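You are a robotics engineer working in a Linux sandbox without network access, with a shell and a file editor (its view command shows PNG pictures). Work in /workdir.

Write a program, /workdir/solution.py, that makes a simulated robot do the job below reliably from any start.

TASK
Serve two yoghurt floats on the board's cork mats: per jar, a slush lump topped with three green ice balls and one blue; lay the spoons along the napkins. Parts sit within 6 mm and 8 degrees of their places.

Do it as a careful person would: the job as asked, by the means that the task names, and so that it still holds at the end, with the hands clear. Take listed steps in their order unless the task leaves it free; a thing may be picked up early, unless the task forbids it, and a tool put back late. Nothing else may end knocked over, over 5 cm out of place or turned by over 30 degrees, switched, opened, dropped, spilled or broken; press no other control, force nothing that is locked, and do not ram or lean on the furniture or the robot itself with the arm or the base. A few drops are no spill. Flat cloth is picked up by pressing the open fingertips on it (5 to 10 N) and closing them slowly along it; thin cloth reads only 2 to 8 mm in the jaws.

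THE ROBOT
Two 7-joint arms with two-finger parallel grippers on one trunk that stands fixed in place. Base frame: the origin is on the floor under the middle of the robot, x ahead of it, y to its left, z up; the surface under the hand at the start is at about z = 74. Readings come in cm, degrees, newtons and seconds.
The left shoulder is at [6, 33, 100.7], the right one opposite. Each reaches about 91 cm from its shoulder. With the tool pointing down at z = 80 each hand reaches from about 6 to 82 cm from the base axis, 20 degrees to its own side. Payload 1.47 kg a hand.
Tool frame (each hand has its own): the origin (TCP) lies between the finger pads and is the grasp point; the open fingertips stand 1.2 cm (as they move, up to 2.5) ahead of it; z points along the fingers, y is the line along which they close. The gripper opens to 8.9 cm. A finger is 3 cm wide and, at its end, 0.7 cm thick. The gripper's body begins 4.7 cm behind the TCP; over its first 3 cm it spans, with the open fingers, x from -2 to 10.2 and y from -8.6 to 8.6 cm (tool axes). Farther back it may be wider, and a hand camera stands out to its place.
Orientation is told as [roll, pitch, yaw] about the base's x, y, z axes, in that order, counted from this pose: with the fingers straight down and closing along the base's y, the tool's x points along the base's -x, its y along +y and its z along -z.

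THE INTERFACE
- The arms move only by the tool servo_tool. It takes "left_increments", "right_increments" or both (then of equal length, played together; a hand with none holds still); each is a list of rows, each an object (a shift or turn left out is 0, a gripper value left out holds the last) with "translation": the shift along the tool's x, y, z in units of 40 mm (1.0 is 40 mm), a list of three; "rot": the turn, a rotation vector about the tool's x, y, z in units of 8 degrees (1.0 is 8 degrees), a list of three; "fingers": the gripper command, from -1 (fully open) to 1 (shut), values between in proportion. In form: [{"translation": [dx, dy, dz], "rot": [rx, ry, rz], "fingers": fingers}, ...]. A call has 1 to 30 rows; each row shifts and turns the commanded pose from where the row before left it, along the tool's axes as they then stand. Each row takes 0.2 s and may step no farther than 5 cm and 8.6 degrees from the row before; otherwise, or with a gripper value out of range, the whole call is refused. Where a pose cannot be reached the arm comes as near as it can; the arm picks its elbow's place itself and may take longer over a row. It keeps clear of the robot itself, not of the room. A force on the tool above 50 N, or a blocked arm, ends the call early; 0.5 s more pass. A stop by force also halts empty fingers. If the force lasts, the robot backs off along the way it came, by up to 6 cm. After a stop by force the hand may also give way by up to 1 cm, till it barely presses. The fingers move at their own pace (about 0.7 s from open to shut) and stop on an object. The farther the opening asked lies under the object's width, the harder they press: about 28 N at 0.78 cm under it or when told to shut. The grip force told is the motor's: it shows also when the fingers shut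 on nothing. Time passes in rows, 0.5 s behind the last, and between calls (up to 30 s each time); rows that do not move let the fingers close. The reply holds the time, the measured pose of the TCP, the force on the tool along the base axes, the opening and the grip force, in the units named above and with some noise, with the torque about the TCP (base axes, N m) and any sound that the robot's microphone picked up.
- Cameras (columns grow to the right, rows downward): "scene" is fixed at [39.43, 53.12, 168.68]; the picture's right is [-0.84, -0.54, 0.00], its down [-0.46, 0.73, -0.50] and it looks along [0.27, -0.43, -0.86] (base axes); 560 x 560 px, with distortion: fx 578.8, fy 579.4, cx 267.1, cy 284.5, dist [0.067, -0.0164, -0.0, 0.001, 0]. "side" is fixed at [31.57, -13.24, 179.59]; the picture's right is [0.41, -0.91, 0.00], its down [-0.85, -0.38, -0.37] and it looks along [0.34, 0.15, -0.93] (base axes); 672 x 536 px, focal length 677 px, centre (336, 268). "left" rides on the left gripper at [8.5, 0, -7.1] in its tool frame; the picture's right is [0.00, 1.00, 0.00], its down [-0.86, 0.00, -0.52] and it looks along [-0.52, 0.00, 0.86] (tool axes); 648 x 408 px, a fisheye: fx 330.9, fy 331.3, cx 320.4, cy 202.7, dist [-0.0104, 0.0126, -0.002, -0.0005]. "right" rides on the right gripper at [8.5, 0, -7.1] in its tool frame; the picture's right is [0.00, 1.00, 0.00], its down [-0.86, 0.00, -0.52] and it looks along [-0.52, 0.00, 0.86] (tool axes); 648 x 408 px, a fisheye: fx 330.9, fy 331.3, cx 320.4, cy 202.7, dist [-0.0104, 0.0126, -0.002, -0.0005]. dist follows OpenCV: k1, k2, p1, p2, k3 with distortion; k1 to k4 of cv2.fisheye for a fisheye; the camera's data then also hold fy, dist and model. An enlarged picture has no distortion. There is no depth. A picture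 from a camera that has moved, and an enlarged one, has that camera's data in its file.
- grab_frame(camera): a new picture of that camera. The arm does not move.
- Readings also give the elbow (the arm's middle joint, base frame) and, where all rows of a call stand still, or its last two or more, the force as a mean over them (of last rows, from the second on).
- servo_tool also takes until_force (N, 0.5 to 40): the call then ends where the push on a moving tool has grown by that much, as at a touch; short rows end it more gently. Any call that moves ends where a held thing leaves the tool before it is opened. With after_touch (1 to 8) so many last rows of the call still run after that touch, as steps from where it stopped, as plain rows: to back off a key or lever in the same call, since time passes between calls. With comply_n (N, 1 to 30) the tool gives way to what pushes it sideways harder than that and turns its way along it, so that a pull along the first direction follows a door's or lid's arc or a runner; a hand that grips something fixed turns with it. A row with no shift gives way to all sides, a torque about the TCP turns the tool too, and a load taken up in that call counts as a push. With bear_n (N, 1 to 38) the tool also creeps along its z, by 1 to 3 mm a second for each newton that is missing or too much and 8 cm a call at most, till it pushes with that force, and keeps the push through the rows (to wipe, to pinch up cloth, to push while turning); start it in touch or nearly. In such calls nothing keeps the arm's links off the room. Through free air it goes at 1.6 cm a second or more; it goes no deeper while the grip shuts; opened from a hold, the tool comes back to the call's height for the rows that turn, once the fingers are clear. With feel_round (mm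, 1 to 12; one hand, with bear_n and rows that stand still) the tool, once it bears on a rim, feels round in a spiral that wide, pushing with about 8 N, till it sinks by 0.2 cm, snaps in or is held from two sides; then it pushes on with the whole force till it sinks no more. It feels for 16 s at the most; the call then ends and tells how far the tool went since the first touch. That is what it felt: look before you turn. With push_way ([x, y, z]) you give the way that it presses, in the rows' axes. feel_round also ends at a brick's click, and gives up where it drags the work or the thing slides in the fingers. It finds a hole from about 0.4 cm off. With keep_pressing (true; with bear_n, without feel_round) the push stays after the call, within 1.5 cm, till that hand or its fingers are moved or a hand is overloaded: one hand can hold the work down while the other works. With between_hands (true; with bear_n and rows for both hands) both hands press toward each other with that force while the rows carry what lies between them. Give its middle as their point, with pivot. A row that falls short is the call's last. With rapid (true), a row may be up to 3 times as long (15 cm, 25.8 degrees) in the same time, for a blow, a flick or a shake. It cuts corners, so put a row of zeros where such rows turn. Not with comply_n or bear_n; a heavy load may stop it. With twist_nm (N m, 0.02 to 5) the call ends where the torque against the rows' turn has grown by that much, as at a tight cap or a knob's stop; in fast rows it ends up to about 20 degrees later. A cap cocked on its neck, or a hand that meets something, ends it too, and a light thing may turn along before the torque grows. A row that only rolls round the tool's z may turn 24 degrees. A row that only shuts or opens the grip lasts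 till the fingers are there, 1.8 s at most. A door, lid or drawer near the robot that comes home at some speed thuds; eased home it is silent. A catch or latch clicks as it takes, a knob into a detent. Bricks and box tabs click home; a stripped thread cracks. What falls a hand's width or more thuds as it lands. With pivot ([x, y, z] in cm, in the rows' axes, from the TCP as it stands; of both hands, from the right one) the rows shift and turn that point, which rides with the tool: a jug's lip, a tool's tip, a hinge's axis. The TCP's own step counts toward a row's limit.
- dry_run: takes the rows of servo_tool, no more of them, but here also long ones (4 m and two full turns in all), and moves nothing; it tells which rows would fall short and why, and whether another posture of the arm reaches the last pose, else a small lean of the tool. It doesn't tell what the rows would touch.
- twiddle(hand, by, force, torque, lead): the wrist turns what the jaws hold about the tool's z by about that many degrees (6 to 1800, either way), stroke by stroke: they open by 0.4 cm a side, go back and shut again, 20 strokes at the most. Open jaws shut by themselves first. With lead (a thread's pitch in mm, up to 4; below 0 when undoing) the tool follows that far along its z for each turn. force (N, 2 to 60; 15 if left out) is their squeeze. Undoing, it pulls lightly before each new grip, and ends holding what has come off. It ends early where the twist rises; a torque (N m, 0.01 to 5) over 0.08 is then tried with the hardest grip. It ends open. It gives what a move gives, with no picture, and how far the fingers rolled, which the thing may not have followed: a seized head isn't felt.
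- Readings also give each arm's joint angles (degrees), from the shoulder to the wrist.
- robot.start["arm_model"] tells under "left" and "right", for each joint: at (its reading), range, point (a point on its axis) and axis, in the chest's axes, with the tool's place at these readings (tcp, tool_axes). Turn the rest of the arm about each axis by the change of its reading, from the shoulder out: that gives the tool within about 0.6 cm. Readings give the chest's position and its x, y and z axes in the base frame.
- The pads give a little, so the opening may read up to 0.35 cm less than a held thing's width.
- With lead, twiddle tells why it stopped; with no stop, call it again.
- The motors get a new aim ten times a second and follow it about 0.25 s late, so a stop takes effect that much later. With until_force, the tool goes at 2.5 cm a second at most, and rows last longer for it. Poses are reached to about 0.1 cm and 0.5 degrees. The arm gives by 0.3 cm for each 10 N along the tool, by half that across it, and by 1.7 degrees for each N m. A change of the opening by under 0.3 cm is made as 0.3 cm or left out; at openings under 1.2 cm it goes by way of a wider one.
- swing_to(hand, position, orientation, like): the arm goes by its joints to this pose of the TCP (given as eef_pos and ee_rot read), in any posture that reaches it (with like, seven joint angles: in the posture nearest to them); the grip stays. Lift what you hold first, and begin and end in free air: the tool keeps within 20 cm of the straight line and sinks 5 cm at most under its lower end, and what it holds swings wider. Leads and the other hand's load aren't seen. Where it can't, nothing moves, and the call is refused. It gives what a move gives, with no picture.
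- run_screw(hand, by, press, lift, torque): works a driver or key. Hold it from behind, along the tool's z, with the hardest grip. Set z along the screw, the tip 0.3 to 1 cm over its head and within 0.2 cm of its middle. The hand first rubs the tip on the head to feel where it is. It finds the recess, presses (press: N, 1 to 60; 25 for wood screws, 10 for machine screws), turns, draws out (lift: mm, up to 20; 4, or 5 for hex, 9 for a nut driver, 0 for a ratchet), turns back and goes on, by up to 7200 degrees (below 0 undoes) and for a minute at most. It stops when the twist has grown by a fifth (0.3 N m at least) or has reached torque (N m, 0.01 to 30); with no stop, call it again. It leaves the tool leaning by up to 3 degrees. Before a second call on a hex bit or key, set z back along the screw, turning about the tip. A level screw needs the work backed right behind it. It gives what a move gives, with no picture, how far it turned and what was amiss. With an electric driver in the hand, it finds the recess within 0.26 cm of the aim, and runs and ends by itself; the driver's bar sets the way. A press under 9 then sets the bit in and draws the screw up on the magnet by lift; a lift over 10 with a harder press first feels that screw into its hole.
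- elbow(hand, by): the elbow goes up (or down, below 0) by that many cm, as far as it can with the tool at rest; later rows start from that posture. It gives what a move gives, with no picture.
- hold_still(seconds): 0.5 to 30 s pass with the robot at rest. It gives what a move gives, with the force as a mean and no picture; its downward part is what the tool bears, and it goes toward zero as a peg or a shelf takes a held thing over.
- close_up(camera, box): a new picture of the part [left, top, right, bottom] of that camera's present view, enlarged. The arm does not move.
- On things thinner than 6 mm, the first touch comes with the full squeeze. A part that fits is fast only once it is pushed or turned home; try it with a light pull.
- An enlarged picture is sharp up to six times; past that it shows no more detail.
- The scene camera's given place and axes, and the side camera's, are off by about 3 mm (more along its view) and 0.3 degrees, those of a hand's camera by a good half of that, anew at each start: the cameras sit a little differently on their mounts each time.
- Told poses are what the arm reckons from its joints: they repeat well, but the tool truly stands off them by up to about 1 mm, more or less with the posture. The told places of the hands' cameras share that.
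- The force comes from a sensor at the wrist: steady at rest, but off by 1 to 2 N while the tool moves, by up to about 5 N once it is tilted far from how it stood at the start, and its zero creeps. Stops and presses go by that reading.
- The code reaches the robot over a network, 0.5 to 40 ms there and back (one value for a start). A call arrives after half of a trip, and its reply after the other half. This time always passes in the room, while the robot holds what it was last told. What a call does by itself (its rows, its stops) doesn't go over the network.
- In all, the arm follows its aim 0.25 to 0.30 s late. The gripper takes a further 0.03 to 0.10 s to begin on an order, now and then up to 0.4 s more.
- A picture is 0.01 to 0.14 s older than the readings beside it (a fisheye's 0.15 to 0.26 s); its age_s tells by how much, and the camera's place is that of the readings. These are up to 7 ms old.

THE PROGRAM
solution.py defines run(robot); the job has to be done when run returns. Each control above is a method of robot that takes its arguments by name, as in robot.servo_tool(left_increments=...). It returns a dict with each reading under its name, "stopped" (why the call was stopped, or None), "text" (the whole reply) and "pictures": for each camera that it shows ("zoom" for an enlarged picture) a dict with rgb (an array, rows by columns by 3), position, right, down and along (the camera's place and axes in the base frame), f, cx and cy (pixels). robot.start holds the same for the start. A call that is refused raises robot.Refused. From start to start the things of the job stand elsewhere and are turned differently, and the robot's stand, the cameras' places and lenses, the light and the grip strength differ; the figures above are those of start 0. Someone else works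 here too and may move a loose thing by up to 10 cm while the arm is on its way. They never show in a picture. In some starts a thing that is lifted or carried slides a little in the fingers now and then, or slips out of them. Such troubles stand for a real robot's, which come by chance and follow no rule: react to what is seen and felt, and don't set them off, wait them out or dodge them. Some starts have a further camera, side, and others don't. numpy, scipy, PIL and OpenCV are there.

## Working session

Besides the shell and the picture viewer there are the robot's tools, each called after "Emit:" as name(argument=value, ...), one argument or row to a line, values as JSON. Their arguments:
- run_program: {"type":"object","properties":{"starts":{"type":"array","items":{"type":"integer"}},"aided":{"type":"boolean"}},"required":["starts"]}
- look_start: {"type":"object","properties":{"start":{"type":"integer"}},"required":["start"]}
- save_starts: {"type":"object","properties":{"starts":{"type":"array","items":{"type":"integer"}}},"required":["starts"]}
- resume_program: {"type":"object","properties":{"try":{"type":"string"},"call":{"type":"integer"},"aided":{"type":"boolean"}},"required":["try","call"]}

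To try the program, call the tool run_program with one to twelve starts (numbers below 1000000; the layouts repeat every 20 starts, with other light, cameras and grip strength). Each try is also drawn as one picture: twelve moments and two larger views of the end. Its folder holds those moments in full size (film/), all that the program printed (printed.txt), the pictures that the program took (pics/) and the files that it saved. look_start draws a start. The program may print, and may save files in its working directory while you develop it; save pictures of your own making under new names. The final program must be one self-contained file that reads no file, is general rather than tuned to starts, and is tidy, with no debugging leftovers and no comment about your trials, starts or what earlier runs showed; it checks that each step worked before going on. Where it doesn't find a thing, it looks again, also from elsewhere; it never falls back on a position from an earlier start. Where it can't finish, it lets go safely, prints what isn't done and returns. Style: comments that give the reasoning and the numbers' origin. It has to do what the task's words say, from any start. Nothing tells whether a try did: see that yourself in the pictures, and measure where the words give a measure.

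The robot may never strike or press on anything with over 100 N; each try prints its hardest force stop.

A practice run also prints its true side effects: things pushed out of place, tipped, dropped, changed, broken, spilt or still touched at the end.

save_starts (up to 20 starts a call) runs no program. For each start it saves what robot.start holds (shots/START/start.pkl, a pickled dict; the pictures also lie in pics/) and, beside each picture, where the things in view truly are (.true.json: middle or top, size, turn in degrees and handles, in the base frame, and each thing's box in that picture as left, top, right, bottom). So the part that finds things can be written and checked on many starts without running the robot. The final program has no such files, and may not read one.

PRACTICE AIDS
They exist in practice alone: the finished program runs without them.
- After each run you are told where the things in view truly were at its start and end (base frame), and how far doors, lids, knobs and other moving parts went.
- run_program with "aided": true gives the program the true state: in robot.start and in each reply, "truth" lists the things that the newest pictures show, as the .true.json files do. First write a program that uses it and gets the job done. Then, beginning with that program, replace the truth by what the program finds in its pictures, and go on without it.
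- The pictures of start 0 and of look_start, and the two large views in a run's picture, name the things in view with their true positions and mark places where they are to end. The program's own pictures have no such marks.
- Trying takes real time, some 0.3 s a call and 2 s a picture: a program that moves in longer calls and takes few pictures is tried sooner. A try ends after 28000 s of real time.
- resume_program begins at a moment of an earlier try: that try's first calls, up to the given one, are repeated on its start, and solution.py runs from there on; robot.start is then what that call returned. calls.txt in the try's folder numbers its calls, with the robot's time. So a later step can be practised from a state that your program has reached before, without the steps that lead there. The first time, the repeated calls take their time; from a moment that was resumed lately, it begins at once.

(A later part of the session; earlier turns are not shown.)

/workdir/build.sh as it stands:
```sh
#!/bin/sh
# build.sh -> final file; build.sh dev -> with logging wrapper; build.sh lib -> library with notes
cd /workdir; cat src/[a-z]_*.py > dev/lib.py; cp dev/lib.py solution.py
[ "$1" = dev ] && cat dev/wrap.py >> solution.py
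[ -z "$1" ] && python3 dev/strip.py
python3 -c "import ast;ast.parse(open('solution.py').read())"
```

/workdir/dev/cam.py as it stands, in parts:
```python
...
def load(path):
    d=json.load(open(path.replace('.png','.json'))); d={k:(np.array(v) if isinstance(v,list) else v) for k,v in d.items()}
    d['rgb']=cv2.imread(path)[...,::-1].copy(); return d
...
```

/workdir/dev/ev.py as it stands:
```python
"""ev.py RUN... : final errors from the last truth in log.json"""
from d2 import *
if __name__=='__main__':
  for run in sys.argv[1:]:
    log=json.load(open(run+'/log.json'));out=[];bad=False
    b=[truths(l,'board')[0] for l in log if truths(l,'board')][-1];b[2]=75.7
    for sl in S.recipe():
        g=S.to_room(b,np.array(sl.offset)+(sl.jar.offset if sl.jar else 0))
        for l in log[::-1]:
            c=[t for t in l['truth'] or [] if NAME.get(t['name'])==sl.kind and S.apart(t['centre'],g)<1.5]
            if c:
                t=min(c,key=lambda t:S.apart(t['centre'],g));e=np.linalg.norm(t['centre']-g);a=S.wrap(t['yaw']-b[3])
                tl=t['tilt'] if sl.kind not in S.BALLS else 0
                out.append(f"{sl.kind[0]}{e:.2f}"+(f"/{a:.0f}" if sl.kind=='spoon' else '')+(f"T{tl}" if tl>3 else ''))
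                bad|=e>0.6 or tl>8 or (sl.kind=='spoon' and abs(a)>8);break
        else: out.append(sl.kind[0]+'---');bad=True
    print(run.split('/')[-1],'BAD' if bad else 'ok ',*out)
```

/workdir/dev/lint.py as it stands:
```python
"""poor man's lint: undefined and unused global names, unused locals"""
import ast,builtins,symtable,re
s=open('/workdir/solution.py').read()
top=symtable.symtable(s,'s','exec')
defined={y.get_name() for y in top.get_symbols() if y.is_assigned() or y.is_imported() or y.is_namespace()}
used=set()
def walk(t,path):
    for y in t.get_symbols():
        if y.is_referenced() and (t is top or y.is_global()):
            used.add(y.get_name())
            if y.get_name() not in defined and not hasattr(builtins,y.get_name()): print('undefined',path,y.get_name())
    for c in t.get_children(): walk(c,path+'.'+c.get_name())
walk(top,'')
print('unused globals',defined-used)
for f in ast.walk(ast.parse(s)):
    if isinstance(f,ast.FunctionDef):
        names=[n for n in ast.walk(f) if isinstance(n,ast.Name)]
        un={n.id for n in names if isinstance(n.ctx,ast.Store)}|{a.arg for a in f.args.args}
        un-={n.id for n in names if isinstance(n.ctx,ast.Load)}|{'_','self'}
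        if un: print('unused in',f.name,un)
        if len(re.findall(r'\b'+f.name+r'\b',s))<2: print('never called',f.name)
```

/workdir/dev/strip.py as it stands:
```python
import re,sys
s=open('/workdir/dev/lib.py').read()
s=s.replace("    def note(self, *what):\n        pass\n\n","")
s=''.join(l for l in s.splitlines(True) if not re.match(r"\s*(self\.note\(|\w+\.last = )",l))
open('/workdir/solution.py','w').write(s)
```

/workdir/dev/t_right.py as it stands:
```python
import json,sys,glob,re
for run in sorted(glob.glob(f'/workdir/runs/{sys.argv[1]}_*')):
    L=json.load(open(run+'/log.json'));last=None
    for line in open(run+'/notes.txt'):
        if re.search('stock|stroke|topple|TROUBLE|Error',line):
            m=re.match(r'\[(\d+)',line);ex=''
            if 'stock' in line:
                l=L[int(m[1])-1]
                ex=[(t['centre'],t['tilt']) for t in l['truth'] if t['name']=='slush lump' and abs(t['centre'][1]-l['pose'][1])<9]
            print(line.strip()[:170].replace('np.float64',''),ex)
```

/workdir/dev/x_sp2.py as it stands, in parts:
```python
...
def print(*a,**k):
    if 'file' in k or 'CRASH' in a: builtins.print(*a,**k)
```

Emit:
run_program(
  starts=[2010,2011,2012,2013,2014,2015,2016,2017,2018,2019,2022,2069],
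  aided=true,
)

```text
start 2010: the program ran to its end; ended at 1010 s after 655 calls; force stops 0; side effects: none; picture: runs/070_start2010/film.png
truly, at the start (base frame, cm): serving board middle [45.7, 7.6, 74.9], turned 162.0 degrees; glass jar middle [64.9, 31.0, 78.6], turned -108.0 degrees; slush lump middle [48.6, 40.3, 75.7], turned -89.0 degrees; float spoon middle [71.0, -20.9, 76.1], turned -108.0 degrees; green ice ball middle [77.7, -9.9, 75.2], turned -34.0 degrees; green ice ball middle [58.8, -7.6, 75.2], turned -159.0 degrees; green ice ball middle [50.6, -39.2, 75.2], turned 55.0 degrees; blue ice ball middle [69.2, -2.5, 75.2], turned 178.0 degrees; glass jar middle [72.3, 15.6, 78.6], turned 160.0 degrees; slush lump middle [48.7, 32.3, 75.7], turned -89.0 degrees; float spoon middle [69.4, -25.8, 76.1], turned -108.0 degrees; green ice ball middle [49.1, -7.8, 75.2], turned 8.0 degrees; green ice ball middle [72.5, -7.8, 75.2], turned -36.0 degrees; green ice ball middle [78.0, -32.6, 75.2], turned 129.0 degrees; blue ice ball middle [70.5, -14.0, 75.2], turned 167.0 degrees; slush dish middle [48.6, 36.3, 74.4], turned -89.0 degrees
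truly, at the end (base frame, cm): serving board middle [45.7, 7.5, 74.9], turned 162.0 degrees; glass jar middle [56.1, 4.2, 79.8], turned -138.0 degrees; slush lump middle [56.0, 4.0, 79.9], turned -167.0 degrees; float spoon middle [48.5, 6.6, 76.2], turned 161.0 degrees; green ice ball middle [42.5, 9.9, 82.4], turned 3.0 degrees; green ice ball middle [57.8, 4.9, 82.4], turned -126.0 degrees; green ice ball middle [54.4, 3.2, 82.4], turned 102.0 degrees; blue ice ball middle [40.2, 10.6, 82.4], turned -167.0 degrees; glass jar middle [40.9, 9.1, 79.8], turned 147.0 degrees; slush lump middle [40.8, 9.2, 79.9], turned -124.0 degrees; float spoon middle [33.2, 11.4, 76.2], turned 162.0 degrees; green ice ball middle [57.0, 2.4, 82.4], turned 23.0 degrees; green ice ball middle [41.7, 7.4, 82.4], turned -3.0 degrees; green ice ball middle [39.2, 8.2, 82.4], turned -174.0 degrees; blue ice ball middle [55.5, 5.6, 82.4], turned -178.0 degrees; slush dish middle [48.7, 36.3, 74.4], turned -89.0 degrees
Both floats are served.

start 2011: the program ran to its end; ended at 994 s after 674 calls; force stops 0; side effects: none; picture: runs/070_start2011/film.png
truly, at the start (base frame, cm): serving board middle [69.4, 17.4, 74.9], turned -84.0 degrees; glass jar middle [52.7, 23.5, 78.6], turned -166.0 degrees; slush lump middle [53.4, 51.0, 75.7], turned -59.0 degrees; float spoon middle [80.8, -5.4, 76.1], turned -75.0 degrees; green ice ball middle [69.1, -3.5, 75.2], turned 161.0 degrees; green ice ball middle [47.1, -22.6, 75.2], turned 86.0 degrees; green ice ball middle [41.4, -27.9, 75.2], turned -56.0 degrees; blue ice ball middle [36.3, -7.7, 75.2], turned 85.0 degrees; glass jar middle [78.3, 53.2, 78.6], turned 117.0 degrees; slush lump middle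 [57.5, 44.1, 75.7], turned -59.0 degrees; float spoon middle [82.1, -10.4, 76.1], turned -75.0 degrees; green ice ball middle [73.1, -25.3, 75.2], turned 169.0 degrees; green ice ball middle [47.8, 14.2, 75.2], turned 138.0 degrees; green ice ball middle [41.2, 7.6, 75.2], turned 51.0 degrees; blue ice ball middle [49.0, 8.7, 75.2], turned -100.0 degrees; ice ball mould middle [55.5, -14.0, 74.4], turned -90.0 degrees
truly, at the end (base frame, cm): serving board middle [69.4, 17.4, 74.9], turned -84.0 degrees; glass jar middle [68.3, 28.4, 79.8], turned -151.0 degrees; slush lump middle [69.7, 12.5, 79.9], turned -95.0 degrees; float spoon middle [69.1, 20.5, 76.2], turned -84.0 degrees; green ice ball middle [71.4, 11.4, 82.4], turned 174.0 degrees; green ice ball middle [70.9, 13.8, 82.4], turned 66.0 degrees; green ice ball middle [66.9, 29.5, 82.4], turned 6.0 degrees; blue ice ball middle [68.7, 11.1, 82.4], turned 129.0 degrees; glass jar middle [69.8, 12.5, 79.8], turned 87.0 degrees; slush lump middle [68.2, 28.4, 79.9], turned -44.0 degrees; float spoon middle [70.8, 4.5, 76.2], turned -85.0 degrees; green ice ball middle [68.5, 13.7, 82.4], turned -153.0 degrees; green ice ball middle [69.7, 27.3, 82.4], turned -175.0 degrees; green ice ball middle [69.3, 29.7, 82.4], turned 83.0 degrees; blue ice ball middle [67.4, 27.1, 82.4], turned -69.0 degrees; slush dish middle [55.4, 47.6, 74.4], turned -59.0 degrees
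Both floats are served.

start 2012: the program ran to its end; ended at 1068 s after 709 calls; force stops 0; side effects: none; picture: runs/070_start2012/film.png
truly, at the start (base frame, cm): serving board middle [57.4, 9.2, 74.9], turned -89.0 degrees; glass jar middle [69.5, 44.5, 78.6], turned 18.0 degrees; slush lump middle [51.1, 41.1, 75.7], turned -77.0 degrees; float spoon middle [74.1, -17.9, 76.1], turned -100.0 degrees; green ice ball middle [50.3, -38.1, 75.2], turned 30.0 degrees; green ice ball middle [45.1, 2.3, 75.2], turned -161.0 degrees; green ice ball middle [35.6, -13.9, 75.2], turned -80.0 degrees; blue ice ball middle [46.5, -8.1, 75.2], turned 145.0 degrees; glass jar middle [76.6, 8.5, 78.6], turned 176.0 degrees; slush lump middle [52.9, 33.3, 75.7], turned -77.0 degrees; float spoon middle [73.2, -23.1, 76.1], turned -100.0 degrees; green ice ball middle [69.3, 4.1, 75.2], turned 179.0 degrees; green ice ball middle [38.6, 9.1, 75.2], turned -172.0 degrees; green ice ball middle [74.9, -7.1, 75.2], turned 71.0 degrees; blue ice ball middle [41.9, -20.0, 75.2], turned 99.0 degrees; ice ball mould middle [55.5, -19.0, 74.4], turned -90.0 degrees
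truly, at the end (base frame, cm): serving board middle [57.4, 9.2, 74.9], turned -89.0 degrees; glass jar middle [57.3, 20.2, 79.8], turned -12.0 degrees; slush lump middle [57.4, 4.3, 79.9], turned -124.0 degrees; float spoon middle [57.8, -3.7, 76.2], turned -89.0 degrees; green ice ball middle [58.7, 5.5, 82.4], turned 60.0 degrees; green ice ball middle [56.1, 21.3, 82.4], turned -128.0 degrees; green ice ball middle [58.5, 21.4, 82.4], turned -35.0 degrees; blue ice ball middle [56.4, 3.1, 82.4], turned 130.0 degrees; glass jar middle [57.5, 4.3, 79.8], turned 161.0 degrees; slush lump middle [57.3, 20.2, 79.9], turned -53.0 degrees; float spoon middle [57.4, 12.2, 76.2], turned -92.0 degrees; green ice ball middle [58.9, 3.0, 82.4], turned 160.0 degrees; green ice ball middle [58.6, 19.0, 82.4], turned -158.0 degrees; green ice ball middle [56.1, 5.7, 82.4], turned 85.0 degrees; blue ice ball middle [56.0, 18.9, 82.4], turned 144.0 degrees; slush dish middle [52.0, 37.2, 74.4], turned -77.0 degrees
Both floats are served.

start 2013: the program ran to its end; ended at 1010 s after 684 calls; force stops 0; side effects: none; picture: runs/070_start2013/film.png
truly, at the start (base frame, cm): serving board middle [62.4, 3.9, 74.9], turned -84.0 degrees; glass jar middle [76.4, 41.9, 78.6], turned 97.0 degrees; slush lump middle [44.4, 35.1, 75.7], turned -76.0 degrees; float spoon middle [71.1, -21.4, 76.1], turned -90.0 degrees; green ice ball middle [77.7, 10.8, 75.2], turned -175.0 degrees; green ice ball middle [46.6, 9.1, 75.2], turned 91.0 degrees; green ice ball middle [66.1, -32.6, 75.2], turned -20.0 degrees; blue ice ball middle [76.4, -8.0, 75.2], turned -89.0 degrees; glass jar middle [69.7, 27.4, 78.6], turned 7.0 degrees; slush lump middle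 [46.4, 27.3, 75.7], turned -76.0 degrees; float spoon middle [71.1, -26.6, 76.1], turned -90.0 degrees; green ice ball middle [44.4, -3.2, 75.2], turned 63.0 degrees; green ice ball middle [75.0, -16.0, 75.2], turned 109.0 degrees; green ice ball middle [77.5, 0.8, 75.2], turned 55.0 degrees; blue ice ball middle [84.5, -25.3, 75.2], turned -120.0 degrees; slush dish middle [45.4, 31.2, 74.4], turned -76.0 degrees
truly, at the end (base frame, cm): serving board middle [62.4, 3.9, 74.9], turned -84.0 degrees; glass jar middle [63.0, -1.0, 79.8], turned 67.0 degrees; slush lump middle [63.0, -1.0, 79.9], turned -106.0 degrees; float spoon middle [62.2, 6.9, 76.2], turned -84.0 degrees; green ice ball middle [59.9, 16.3, 82.4], turned 179.0 degrees; green ice ball middle [62.4, 16.3, 82.4], turned 105.0 degrees; green ice ball middle [64.1, 0.3, 82.4], turned 6.0 degrees; blue ice ball middle [60.3, 13.8, 82.4], turned -59.0 degrees; glass jar middle [61.3, 15.0, 79.8], turned -8.0 degrees; slush lump middle [61.3, 15.0, 79.9], turned -61.0 degrees; float spoon middle [63.8, -8.8, 76.2], turned -84.0 degrees; green ice ball middle [62.7, 14.0, 82.4], turned 90.0 degrees; green ice ball middle [64.4, -2.2, 82.4], turned 94.0 degrees; green ice ball middle [61.5, 0.3, 82.4], turned 54.0 degrees; blue ice ball middle [61.9, -2.2, 82.4], turned -89.0 degrees; slush dish middle [45.4, 31.2, 74.4], turned -76.0 degrees
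Both floats are served.

start 2014: the program ran to its end; ended at 923 s after 627 calls; force stops 0; side effects: none; picture: runs/070_start2014/film.png
truly, at the start (base frame, cm): serving board middle [56.5, 8.9, 74.9], turned 0.0 degrees; glass jar middle [72.3, 36.0, 78.6], turned -90.0 degrees; slush lump middle [58.6, 30.6, 75.7], turned -82.0 degrees; float spoon middle [77.5, -26.5, 76.1], turned -77.0 degrees; green ice ball middle [63.7, -9.4, 75.2], turned -178.0 degrees; green ice ball middle [37.0, -38.3, 75.2], turned 30.0 degrees; green ice ball middle [76.3, -20.1, 75.2], turned 32.0 degrees; blue ice ball middle [38.2, -32.8, 75.2], turned 59.0 degrees; glass jar middle [78.6, 23.4, 78.6], turned 50.0 degrees; slush lump middle [59.8, 22.7, 75.7], turned -82.0 degrees; float spoon middle [78.7, -31.5, 76.1], turned -77.0 degrees; green ice ball middle [80.2, -8.7, 75.2], turned -130.0 degrees; green ice ball middle [69.8, -42.5, 75.2], turned -46.0 degrees; green ice ball middle [52.6, -40.0, 75.2], turned -51.0 degrees; blue ice ball middle [78.8, -3.7, 75.2], turned 67.0 degrees; slush dish middle [59.2, 26.6, 74.4], turned -82.0 degrees
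truly, at the end (base frame, cm): serving board middle [56.5, 8.9, 74.9], turned 0.0 degrees; glass jar middle [45.5, 8.7, 79.8], turned -120.0 degrees; slush lump middle [61.5, 9.1, 79.9], turned -111.0 degrees; float spoon middle [69.3, 9.2, 76.2], turned 1.0 degrees; green ice ball middle [46.6, 10.1, 82.4], turned -150.0 degrees; green ice ball middle [62.7, 10.5, 82.4], turned 69.0 degrees; green ice ball middle [60.1, 10.5, 82.4], turned 63.0 degrees; blue ice ball middle [46.6, 7.7, 82.4], turned 74.0 degrees; glass jar middle [61.5, 9.1, 79.8], turned 35.0 degrees; slush lump middle [45.5, 8.7, 79.9], turned -84.0 degrees; float spoon middle [53.4, 9.1, 76.2], turned 0.0 degrees; green ice ball middle [60.2, 7.9, 82.4], turned -82.0 degrees; green ice ball middle [44.2, 10.1, 82.4], turned 17.0 degrees; green ice ball middle [44.2, 7.5, 82.4], turned -16.0 degrees; blue ice ball middle [62.5, 8.0, 82.4], turned 84.0 degrees; ice ball mould middle [60.5, -29.0, 74.4], turned -90.0 degrees
Both floats are served.

start 2015: the program ran to its end; ended at 959 s after 635 calls; force stops 0; side effects: none; picture: runs/070_start2015/film.png
truly, at the start (base frame, cm): serving board middle [49.3, 8.9, 74.9], turned 0.0 degrees; glass jar middle [75.4, 11.9, 78.6], turned -124.0 degrees; slush lump middle [49.7, 34.0, 75.7], turned -92.0 degrees; float spoon middle [74.4, -25.3, 76.1], turned -84.0 degrees; green ice ball middle [43.9, -34.7, 75.2], turned -177.0 degrees; green ice ball middle [61.6, -3.0, 75.2], turned -167.0 degrees; green ice ball middle [57.3, -15.8, 75.2], turned -176.0 degrees; blue ice ball middle [39.8, -18.6, 75.2], turned -88.0 degrees; glass jar middle [76.6, -11.9, 78.6], turned 58.0 degrees; slush lump middle [49.5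, 26.0, 75.7], turned -92.0 degrees; float spoon middle [75.0, -30.4, 76.1], turned -84.0 degrees; green ice ball middle [50.3, -9.2, 75.2], turned -11.0 degrees; green ice ball middle [62.8, -12.8, 75.2], turned -153.0 degrees; green ice ball middle [47.6, -41.5, 75.2], turned -50.0 degrees; blue ice ball middle [67.5, -13.1, 75.2], turned 12.0 degrees; slush dish middle [49.6, 30.0, 74.4], turned -92.0 degrees
truly, at the end (base frame, cm): serving board middle [49.3, 8.9, 74.9], turned 0.0 degrees; glass jar middle [38.2, 8.9, 79.8], turned -138.0 degrees; slush lump middle [54.2, 8.9, 79.9], turned -124.0 degrees; float spoon middle [62.3, 9.0, 76.2], turned -1.0 degrees; green ice ball middle [36.8, 7.6, 82.4], turned -126.0 degrees; green ice ball middle [36.9, 10.3, 82.4], turned -137.0 degrees; green ice ball middle [52.9, 7.8, 82.4], turned -129.0 degrees; blue ice ball middle [55.4, 7.8, 82.4], turned -57.0 degrees; glass jar middle [54.3, 9.0, 79.8], turned 88.0 degrees; slush lump middle [38.0, 8.9, 79.9], turned -82.0 degrees; float spoon middle [46.3, 9.0, 76.2], turned 0.0 degrees; green ice ball middle [39.4, 10.4, 82.4], turned -1.0 degrees; green ice ball middle [55.4, 10.4, 82.4], turned -127.0 degrees; green ice ball middle [53.1, 10.3, 82.4], turned 10.0 degrees; blue ice ball middle [39.3, 7.8, 82.4], turned 43.0 degrees; slush dish middle [49.6, 30.0, 74.4], turned -92.0 degrees
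Both floats are served.

start 2016: the program ran to its end; ended at 1169 s after 757 calls; force stops 0; side effects: none; picture: runs/070_start2016/film.png
truly, at the start (base frame, cm): serving board middle [68.3, 15.8, 74.9], turned 99.0 degrees; glass jar middle [44.8, 20.2, 78.6], turned 125.0 degrees; slush lump middle [56.4, 50.4, 75.7], turned -101.0 degrees; float spoon middle [75.3, -12.2, 76.1], turned -99.0 degrees; green ice ball middle [81.6, 7.4, 75.2], turned 65.0 degrees; green ice ball middle [41.7, -17.7, 75.2], turned 72.0 degrees; green ice ball middle [84.3, -6.8, 75.2], turned -112.0 degrees; blue ice ball middle [49.8, 1.8, 75.2], turned -23.0 degrees; glass jar middle [76.1, 42.6, 78.6], turned 10.0 degrees; slush lump middle [55.0, 42.5, 75.7], turned -101.0 degrees; float spoon middle [74.5, -17.4, 76.1], turned -99.0 degrees; green ice ball middle [51.6, -17.8, 75.2], turned 46.0 degrees; green ice ball middle [51.5, -24.5, 75.2], turned -35.0 degrees; green ice ball middle [69.9, -28.0, 75.2], turned -143.0 degrees; blue ice ball middle [78.1, -4.5, 75.2], turned 21.0 degrees
truly, at the end (base frame, cm): serving board middle [68.3, 15.8, 74.9], turned 99.0 degrees; glass jar middle [70.2, 4.9, 79.8], turned 109.0 degrees; slush lump middle [70.0, 4.9, 79.9], turned -140.0 degrees; float spoon middle [66.2, 28.5, 76.2], turned 100.0 degrees; green ice ball middle [68.8, 19.6, 82.4], turned 117.0 degrees; green ice ball middle [69.1, 3.5, 82.4], turned 100.0 degrees; green ice ball middle [66.1, 21.7, 82.4], turned -83.0 degrees; blue ice ball middle [71.1, 6.2, 82.4], turned -22.0 degrees; glass jar middle [67.5, 20.7, 79.8], turned -19.0 degrees; slush lump middle [67.4, 20.7, 79.9], turned -130.0 degrees; float spoon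 middle [68.8, 12.8, 76.2], turned 100.0 degrees; green ice ball middle [68.7, 5.9, 82.4], turned 33.0 degrees; green ice ball middle [71.6, 3.8, 82.4], turned -23.0 degrees; green ice ball middle [66.4, 19.3, 82.4], turned -92.0 degrees; blue ice ball middle [68.4, 22.1, 82.4], turned 21.0 degrees; slush dish middle [55.7, 46.5, 74.4], turned -101.0 degrees
Both floats are served.

start 2017: the program ran to its end; ended at 985 s after 670 calls; force stops 0; side effects: none; picture: runs/070_start2017/film.png
truly, at the start (base frame, cm): serving board middle [64.3, -7.0, 74.9], turned 5.0 degrees; glass jar middle [83.3, 30.5, 78.6], turned 162.0 degrees; slush lump middle [47.5, 26.6, 75.7], turned -51.0 degrees; float spoon middle [71.2, -31.0, 76.1], turned -110.0 degrees; green ice ball middle [77.1, -43.6, 75.2], turned -101.0 degrees; green ice ball middle [62.1, -45.6, 75.2], turned -14.0 degrees; green ice ball middle [53.1, -35.2, 75.7], turned -86.0 degrees; blue ice ball middle [78.9, -22.0, 75.2], turned -140.0 degrees; glass jar middle [76.1, 11.4, 78.6], turned 36.0 degrees; slush lump middle [52.6, 20.4, 75.7], turned -51.0 degrees; float spoon middle [69.4, -35.9, 76.1], turned -110.0 degrees; green ice ball middle [39.4, -35.2, 75.2], turned 41.0 degrees; green ice ball middle [66.8, -20.7, 75.2], turned -18.0 degrees; green ice ball middle [35.9, -45.2, 75.2], turned 19.0 degrees; blue ice ball middle [33.9, -27.9, 75.2], turned 107.0 degrees; slush dish middle [50.0, 23.5, 74.4], turned -51.0 degrees
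truly, at the end (base frame, cm): serving board middle [64.3, -7.0, 74.9], turned 5.0 degrees; glass jar middle [69.3, -6.6, 79.8], turned 132.0 degrees; slush lump middle [69.2, -6.5, 79.9], turned -100.0 degrees; float spoon middle [61.4, -7.1, 76.2], turned 6.0 degrees; green ice ball middle [70.4, -5.3, 82.4], turned -64.0 degrees; green ice ball middle [67.7, -5.4, 82.4], turned 48.0 degrees; green ice ball middle [68.2, -7.9, 82.4], turned -70.0 degrees; blue ice ball middle [70.6, -7.7, 82.4], turned -138.0 degrees; glass jar middle [53.4, -8.2, 79.8], turned 6.0 degrees; slush lump middle [53.3, -8.2, 79.9], turned -93.0 degrees; float spoon middle [77.3, -5.5, 76.2], turned 5.0 degrees; green ice ball middle [54.5, -6.7, 82.4], turned 72.0 degrees; green ice ball middle [51.9, -6.9, 82.4], turned 0.0 degrees; green ice ball middle [52.2, -9.4, 82.4], turned 70.0 degrees; blue ice ball middle [54.6, -9.3, 82.4], turned 124.0 degrees; ice ball mould middle [55.6, -33.1, 74.4], turned -90.0 degrees
Both floats are served.

start 2018: the program ran to its end; ended at 958 s after 661 calls; force stops 0; side effects: none; picture: runs/070_start2018/film.png
truly, at the start (base frame, cm): serving board middle [57.0, 5.5, 74.9], turned -87.0 degrees; glass jar middle [71.5, 3.5, 78.6], turned -80.0 degrees; slush lump middle [41.4, 31.4, 75.7], turned -100.0 degrees; float spoon middle [71.3, -19.8, 76.1], turned -88.0 degrees; green ice ball middle [43.4, -2.7, 75.2], turned -40.0 degrees; green ice ball middle [72.1, -32.9, 75.2], turned -99.0 degrees; green ice ball middle [66.6, -34.8, 75.2], turned -61.0 degrees; blue ice ball middle [32.8, -21.2, 75.2], turned 44.0 degrees; glass jar middle [62.9, 34.2, 78.6], turned -17.0 degrees; slush lump middle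 [40.0, 23.5, 75.7], turned -100.0 degrees; float spoon middle [71.5, -25.0, 76.1], turned -88.0 degrees; green ice ball middle [47.5, -38.8, 75.2], turned -39.0 degrees; green ice ball middle [72.9, -4.7, 75.2], turned -137.0 degrees; green ice ball middle [68.0, -6.1, 75.2], turned -91.0 degrees; blue ice ball middle [34.4, -9.1, 75.2], turned 145.0 degrees; ice ball mould middle [55.5, -24.0, 74.4], turned -90.0 degrees
truly, at the end (base frame, cm): serving board middle [57.0, 5.5, 74.9], turned -87.0 degrees; glass jar middle [57.3, 0.4, 79.8], turned -80.0 degrees; slush lump middle [57.2, 0.5, 79.9], turned -122.0 degrees; float spoon middle [57.7, -7.5, 76.2], turned -87.0 degrees; green ice ball middle [57.5, 17.6, 82.4], turned -13.0 degrees; green ice ball middle [58.0, 15.2, 82.4], turned -60.0 degrees; green ice ball middle [55.0, 17.8, 82.4], turned -2.0 degrees; blue ice ball middle [55.1, 15.3, 82.4], turned 89.0 degrees; glass jar middle [56.4, 16.4, 79.8], turned -33.0 degrees; slush lump middle [56.5, 16.3, 79.9], turned -94.0 degrees; float spoon middle [57.0, 8.5, 76.2], turned -87.0 degrees; green ice ball middle [58.4, 1.8, 82.4], turned 6.0 degrees; green ice ball middle [56.0, 1.6, 82.4], turned -137.0 degrees; green ice ball middle [58.5, -0.6, 82.4], turned -75.0 degrees; blue ice ball middle [56.2, -0.8, 82.4], turned 130.0 degrees; slush dish middle [40.7, 27.4, 74.4], turned -100.0 degrees
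Both floats are served.

start 2019: the program ran to its end; ended at 965 s after 640 calls; force stops 0; side effects: none; picture: runs/070_start2019/film.png
truly, at the start (base frame, cm): serving board middle [41.1, -2.3, 74.9], turned -169.0 degrees; glass jar middle [66.2, 17.9, 78.6], turned -3.0 degrees; slush lump middle [57.1, 36.9, 75.7], turned -80.0 degrees; float spoon middle [71.1, -29.7, 76.1], turned -99.0 degrees; green ice ball middle [34.7, -35.7, 75.2], turned 11.0 degrees; green ice ball middle [76.1, -41.5, 75.2], turned 136.0 degrees; green ice ball middle [67.5, -10.8, 75.2], turned -176.0 degrees; blue ice ball middle [36.7, -22.7, 75.2], turned -46.0 degrees; glass jar middle [71.3, -2.8, 78.6], turned 92.0 degrees; slush lump middle [58.4, 29.0, 75.7], turned -80.0 degrees; float spoon middle [70.3, -34.8, 76.1], turned -99.0 degrees; green ice ball middle [60.0, -43.7, 75.2], turned 134.0 degrees; green ice ball middle [38.2, -16.7, 75.2], turned -1.0 degrees; green ice ball middle [66.4, -42.4, 75.2], turned 51.0 degrees; blue ice ball middle [45.9, -34.8, 75.2], turned 29.0 degrees; ice ball mould middle [55.5, -29.0, 74.4], turned -90.0 degrees
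truly, at the end (base frame, cm): serving board middle [41.1, -2.3, 74.9], turned -169.0 degrees; glass jar middle [51.9, -0.2, 79.8], turned -17.0 degrees; slush lump middle [35.9, -3.4, 79.9], turned -110.0 degrees; float spoon middle [44.0, -2.0, 76.2], turned -169.0 degrees; green ice ball middle [37.3, -1.7, 82.4], turned 30.0 degrees; green ice ball middle [35.1, -4.9, 82.4], turned -135.0 degrees; green ice ball middle [53.1, 1.4, 82.4], turned -157.0 degrees; blue ice ball middle [50.6, 0.9, 82.4], turned -16.0 degrees; glass jar middle [36.1, -3.3, 79.8], turned 107.0 degrees; slush lump middle [51.8, -0.2, 79.9], turned -69.0 degrees; float spoon middle [28.2, -5.1, 76.2], turned -169.0 degrees; green ice ball middle [50.9, -1.9, 82.4], turned 174.0 degrees; green ice ball middle [53.4, -1.2, 82.4], turned 1.0 degrees; green ice ball middle [37.4, -4.3, 82.4], turned 108.0 degrees; blue ice ball middle [34.7, -2.4, 82.4], turned 74.0 degrees; slush dish middle [57.7, 33.0, 74.4], turned -80.0 degrees
Both floats are served.

start 2022: the program ran to its end; ended at 1056 s after 702 calls; force stops 0; side effects: none; picture: runs/070_start2022/film.png
truly, at the start (base frame, cm): serving board middle [65.3, 1.7, 74.9], turned -178.0 degrees; glass jar middle [61.3, 22.7, 78.6], turned -52.0 degrees; slush lump middle [37.6, 32.0, 75.7], turned -77.0 degrees; float spoon middle [75.5, -23.3, 76.1], turned -91.0 degrees; green ice ball middle [77.5, -10.4, 75.2], turned 55.0 degrees; green ice ball middle [69.7, -9.8, 75.2], turned 2.0 degrees; green ice ball middle [45.1, -33.2, 75.2], turned 90.0 degrees; blue ice ball middle [44.3, -4.3, 75.2], turned 120.0 degrees; glass jar middle [74.4, 24.4, 78.6], turned -44.0 degrees; slush lump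 middle [39.4, 24.3, 75.7], turned -77.0 degrees; float spoon middle [75.3, -28.5, 76.1], turned -91.0 degrees; green ice ball middle [46.1, -8.8, 75.2], turned -169.0 degrees; green ice ball middle [39.4, 10.9, 75.2], turned 152.0 degrees; green ice ball middle [41.2, -19.3, 75.2], turned -64.0 degrees; blue ice ball middle [62.8, -11.1, 75.2], turned 61.0 degrees; ice ball mould middle [55.5, -24.0, 74.4], turned -90.0 degrees
truly, at the end (base frame, cm): serving board middle [65.3, 1.7, 74.9], turned -178.0 degrees; glass jar middle [76.3, 2.2, 79.8], turned -68.0 degrees; slush lump middle [60.1, 1.6, 79.9], turned -108.0 degrees; float spoon middle [52.3, 1.3, 76.2], turned -178.0 degrees; green ice ball middle [61.5, 2.7, 82.4], turned 78.0 degrees; green ice ball middle [59.0, 0.3, 82.4], turned 1.0 degrees; green ice ball middle [61.5, 0.3, 82.4], turned 119.0 degrees; blue ice ball middle [75.2, 3.2, 82.4], turned 135.0 degrees; glass jar middle [60.2, 1.6, 79.8], turned -74.0 degrees; slush lump middle [76.2, 2.3, 79.9], turned -19.0 degrees; float spoon middle [68.4, 1.8, 76.2], turned -178.0 degrees; green ice ball middle [77.6, 3.4, 82.4], turned -124.0 degrees; green ice ball middle [77.7, 0.8, 82.4], turned 153.0 degrees; green ice ball middle [75.1, 0.6, 82.4], turned -41.0 degrees; blue ice ball middle [58.9, 2.9, 82.4], turned 76.0 degrees; slush dish middle [38.5, 28.1, 74.4], turned -77.0 degrees
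Both floats are served.

start 2069: the program ran to its end; ended at 910 s after 620 calls; force stops 0; side effects: none; picture: runs/070_start2069/film.png
truly, at the start (base frame, cm): serving board middle [61.5, -1.6, 74.9], turned -97.0 degrees; glass jar middle [82.7, 17.2, 78.6], turned 86.0 degrees; slush lump middle [56.2, 30.4, 75.7], turned -125.0 degrees; float spoon middle [71.4, -26.4, 76.1], turned -87.0 degrees; green ice ball middle [39.4, -9.7, 75.2], turned -155.0 degrees; green ice ball middle [50.0, -44.8, 75.2], turned -50.0 degrees; green ice ball middle [31.0, -21.4, 75.2], turned 159.0 degrees; blue ice ball middle [49.7, 7.0, 75.2], turned -97.0 degrees; glass jar middle [84.1, 31.7, 78.6], turned 138.0 degrees; slush lump middle [51.7, 23.9, 75.7], turned -125.0 degrees; float spoon middle [71.6, -31.6, 76.1], turned -87.0 degrees; green ice ball middle [44.7, -18.5, 75.2], turned -91.0 degrees; green ice ball middle [76.0, -19.0, 75.2], turned 168.0 degrees; green ice ball middle [59.7, -43.2, 75.2], turned -35.0 degrees; blue ice ball middle [45.7, -34.8, 75.2], turned -89.0 degrees; slush dish middle [53.9, 27.1, 74.4], turned -125.0 degrees
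truly, at the end (base frame, cm): serving board middle [61.5, -1.6, 74.9], turned -97.0 degrees; glass jar middle [60.9, -6.7, 79.8], turned 71.0 degrees; slush lump middle [63.1, 9.3, 79.9], turned -149.0 degrees; float spoon middle [61.9, 1.4, 76.2], turned -98.0 degrees; green ice ball middle [61.7, 10.9, 82.4], turned -124.0 degrees; green ice ball middle [62.4, -5.4, 82.4], turned -7.0 degrees; green ice ball middle [64.3, 10.6, 82.4], turned -153.0 degrees; blue ice ball middle [61.4, 8.4, 82.4], turned -98.0 degrees; glass jar middle [62.8, 9.4, 79.8], turned 108.0 degrees; slush lump middle [60.7, -6.7, 79.9], turned -147.0 degrees; float spoon middle [60.2, -14.5, 76.2], turned -96.0 degrees; green ice ball middle [64.2, 8.0, 82.4], turned -74.0 degrees; green ice ball middle [59.8, -5.2, 82.4], turned -178.0 degrees; green ice ball middle [62.2, -8.1, 82.4], turned 15.0 degrees; blue ice ball middle [59.5, -7.6, 82.4], turned -59.0 degrees; ice ball mould middle [55.5, -29.0, 74.4], turned -90.0 degrees
Both floats are served.
```

```bash
cd /workdir/dev && python3 ev.py ../runs/070_*; python3 drops.py 70
```

```text
070_start2010 ok  j0.12 j0.07 l0.19 l0.21 g0.17 g0.25 g0.10 b0.13 g0.11 g0.21 g0.07 b0.04 s0.12/-1 s0.11/0
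070_start2011 ok  j0.08 j0.14 l0.08 l0.23 g0.04 g0.12 g0.07 b0.26 g0.11 g0.15 g0.20 b0.14 s0.14/0 s0.06/-1
070_start2012 ok  j0.09 j0.10 l0.09 l0.13 g0.10 g0.15 g0.17 b0.05 g0.06 g0.17 g0.33 b0.18 s0.05/-3 s0.12/0
070_start2013 ok  j0.17 j0.11 l0.17 l0.11 g0.13 g0.27 g0.37 b0.33 g0.09 g0.14 g0.29 b0.23 s0.02/0 s0.23/0
070_start2014 ok  j0.20 j0.20 l0.20 l0.20 g0.08 g0.13 g0.19 b0.13 g0.42 g0.38 g0.24 b0.39 s0.14/0 s0.28/1
070_start2015 ok  j0.10 j0.10 l0.30 l0.10 g0.25 g0.30 g0.29 b0.26 g0.18 g0.30 g0.22 b0.17 s0.00/0 s0.00/-1
070_start2016 ok  j0.18 j0.04 l0.04 l0.12 g0.10 g0.09 g0.22 b0.15 g0.11 g0.06 g0.17 b0.14 s0.13/1 s0.13/1
070_start2017 ok  j0.25 j0.04 l0.24 l0.10 g0.13 g0.08 g0.12 b0.24 g0.26 g0.06 g0.03 b0.02 s0.12/1 s0.27/0
070_start2018 ok  j0.09 j0.11 l0.20 l0.06 g0.19 g0.32 g0.21 b0.19 g0.02 g0.07 g0.07 b0.10 s0.06/0 s0.08/0
070_start2019 ok  j0.00 j0.10 l0.10 l0.33 g0.07 g0.27 g0.29 b0.19 g0.24 g0.25 g0.18 b0.13 s0.19/0 s0.27/0
070_start2022 ok  j0.12 j0.13 l0.24 l0.22 g0.18 g0.22 g0.14 b0.18 g0.08 g0.13 g0.09 b0.24 s0.14/0 s0.15/0
070_start2069 ok  j0.09 j0.14 l0.26 l0.23 g0.24 g0.30 g0.23 b0.17 g0.18 g0.30 g0.03 b0.04 s0.07/-1 s0.19/1
24
tilt 0.0 21 bad 4 off mean 0.69 mean xy [-0.14  0.15] sd [0.53 0.46] at [-0.    0.02  4.35] [0.06 0.05 0.07]
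tilt 8.0 2 bad 0 off mean 0.79 mean xy [-0.14  0.39] sd [0.63 0.25] at [-0.15 -0.02  4.54] [0.01 0.12 0.07]
tilt 16.0 1 bad 0 off mean 0.86 mean xy [-0.86  0.09] sd [0. 0.] at [-0.   -0.01  4.79] [0. 0. 0.]
070_start2010 [-0.2  15.9  16.    0.07  0.01  2.91  4.8   6.4   0.04  0.01  4.25 -0.42 -0.47  1.2  96.  ]
070_start2012 [ 0.2  16.   16.    0.01  0.07  2.9   4.75  6.   -0.01 -0.01  4.37 -0.27  0.65  1.2  96.  ]
070_start2013 [-0.2  16.2  16.   -0.06  0.07  2.84  4.73  6.7  -0.08 -0.01  4.25 -0.83  0.45  1.1  38.  ]
070_start2069 [ 0.2  15.9  16.    0.13 -0.02  2.74  4.66  5.6   0.08  0.01  4.49 -0.15  1.07  1.1  45.  ]
```

```bash
cd /workdir
cp -r src src_070; ./build.sh; python3 dev/lint.py | head -3; awk 'length>100' solution.py | wc -l; cd dev; python3 t_right.py 070 2>/dev/null | grep -A2 topple | grep -v "^--" | cut -c1-150; cat > /tmp/q.py <<'EOF'
import sys;sys.path.insert(0,'/workdir/dev')
from d2 import *
n=0
for run in sorted(glob.glob('/workdir/runs/*_start*')):
    if not os.path.exists(run+'/log.json'): continue
    try: log=json.load(open(run+'/log.json'))
    except Exception: continue
    k=[i for i,l in enumerate(log) if isinstance(l,dict) and 'by' in l and any(t['name']=='slush lump' and t['tilt']>150 for t in l['truth'] or [])]
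    if k: print(os.path.basename(run),len(k),{tuple(t['centre']) [2] for i in k for t in log[i]['truth'] if t['name']=='slush lump' and t['tilt']>150})
EOF
python3 /tmp/q.py
```

```text
unused globals {'run'}
unused in jar {'view'}
unused in spoon {'view'}
0
[24 t201] topple [(27, 90.0), (27, 90.0), (27, 90.0)] (array([-62.95,   0.  ,   0.  ]), array([-0.36, -0.18,  0.  ])) 
[25 t241] stock [-0.11 -0.13] off 0.17 [] [([56.0, 4.1, 79.9], 0)]
[29 t288] stock [-0.19  0.33] off 0.38 [] [([56.0, 4.1, 79.9], 0), ([40.6, 9.5, 79.9], 0)]
[29 t268] topple [(440, 90.0), (440, 90.0), (440, 90.0)] (array([-10.25,   0.  ,  16.  ]), array([-0.2, -1.1,  0. ])) 
[29 t284] stroke on crest 0.53 
[30 t293] stock [-0.07 -0.32] off 0.33 [((79.32610637917207), 90.0)] [([57.4, 3.8, 81.0], 96)]
[32 t306] topple [(79, 90.0), (79, 90.0), (79, 90.0)] (array([-10.67,   0.  ,   0.  ]), array([-0.07, -0.39,  0.  ])) 
[33 t341] stock [-0.17 -0.45] off 0.48 [] [([57.3, 3.8, 79.9], 0)]
[33 t353] stroke True [-14.1   0.    0. ] [0.15 0.45 0.  ] -0.05 
[27 t256] topple [(305, 35.0)] (array([34.82,  0.  ,  0.  ]), array([-0.11,  0.16,  0.  ])) 
[28 t288] stock [-0.48  0.83] off 0.96 [] [([62.5, -0.2, 79.9], 0)]
[28 t303] stroke True [74.23  0.    0.  ] [ 0.35 -0.7   0.  ] -0.05 
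[27 t242] topple [(245, 35.0)] (array([-25.23,   0.  ,   0.  ]), array([0.09, 0.18, 0.  ])) 
[28 t271] stock [-0.18 -0.11] off 0.21 [] [([60.7, -6.8, 79.9], 0)]
[32 t305] stock [0.15 0.05] [1.16 0.94] off 0.16 0.24 [] [([63.0, 9.4, 79.9], 0)]
029_start169 2 {79.9}
035_start169 2 {79.9}
044_start484 162 {79.9}
044_start611 64 {79.9}
046_start910 111 {79.9}
046_start937 281 {79.9}
```

```bash
cd /workdir; ls; cat build.sh; wc -l solution.py src/*.py
```

```text
build.sh
dev
m.png
m2.png
m_scene0.png
m_scene1.png
mont.py
notes.txt
pics
rect1.py
runs
shots
solution.py
src
src_016
src_026
src_037
src_044
src_049
src_060
src_070
start0
t1.py
#!/bin/sh
# build.sh -> final file; build.sh dev -> with logging wrapper; build.sh lib -> library with notes
cd /workdir; cat src/[a-z]_*.py > dev/lib.py; cp dev/lib.py solution.py
[ "$1" = dev ] && cat dev/wrap.py >> solution.py
[ -z "$1" ] && python3 dev/strip.py
python3 -c "import ast;ast.parse(open('solution.py').read())"
  2103 solution.py
   151 src/a_head.py
   231 src/b_arm.py
   265 src/c_view.py
   318 src/d_find.py
   452 src/e_plan.py
   705 src/f_job.py
  4225 total
```

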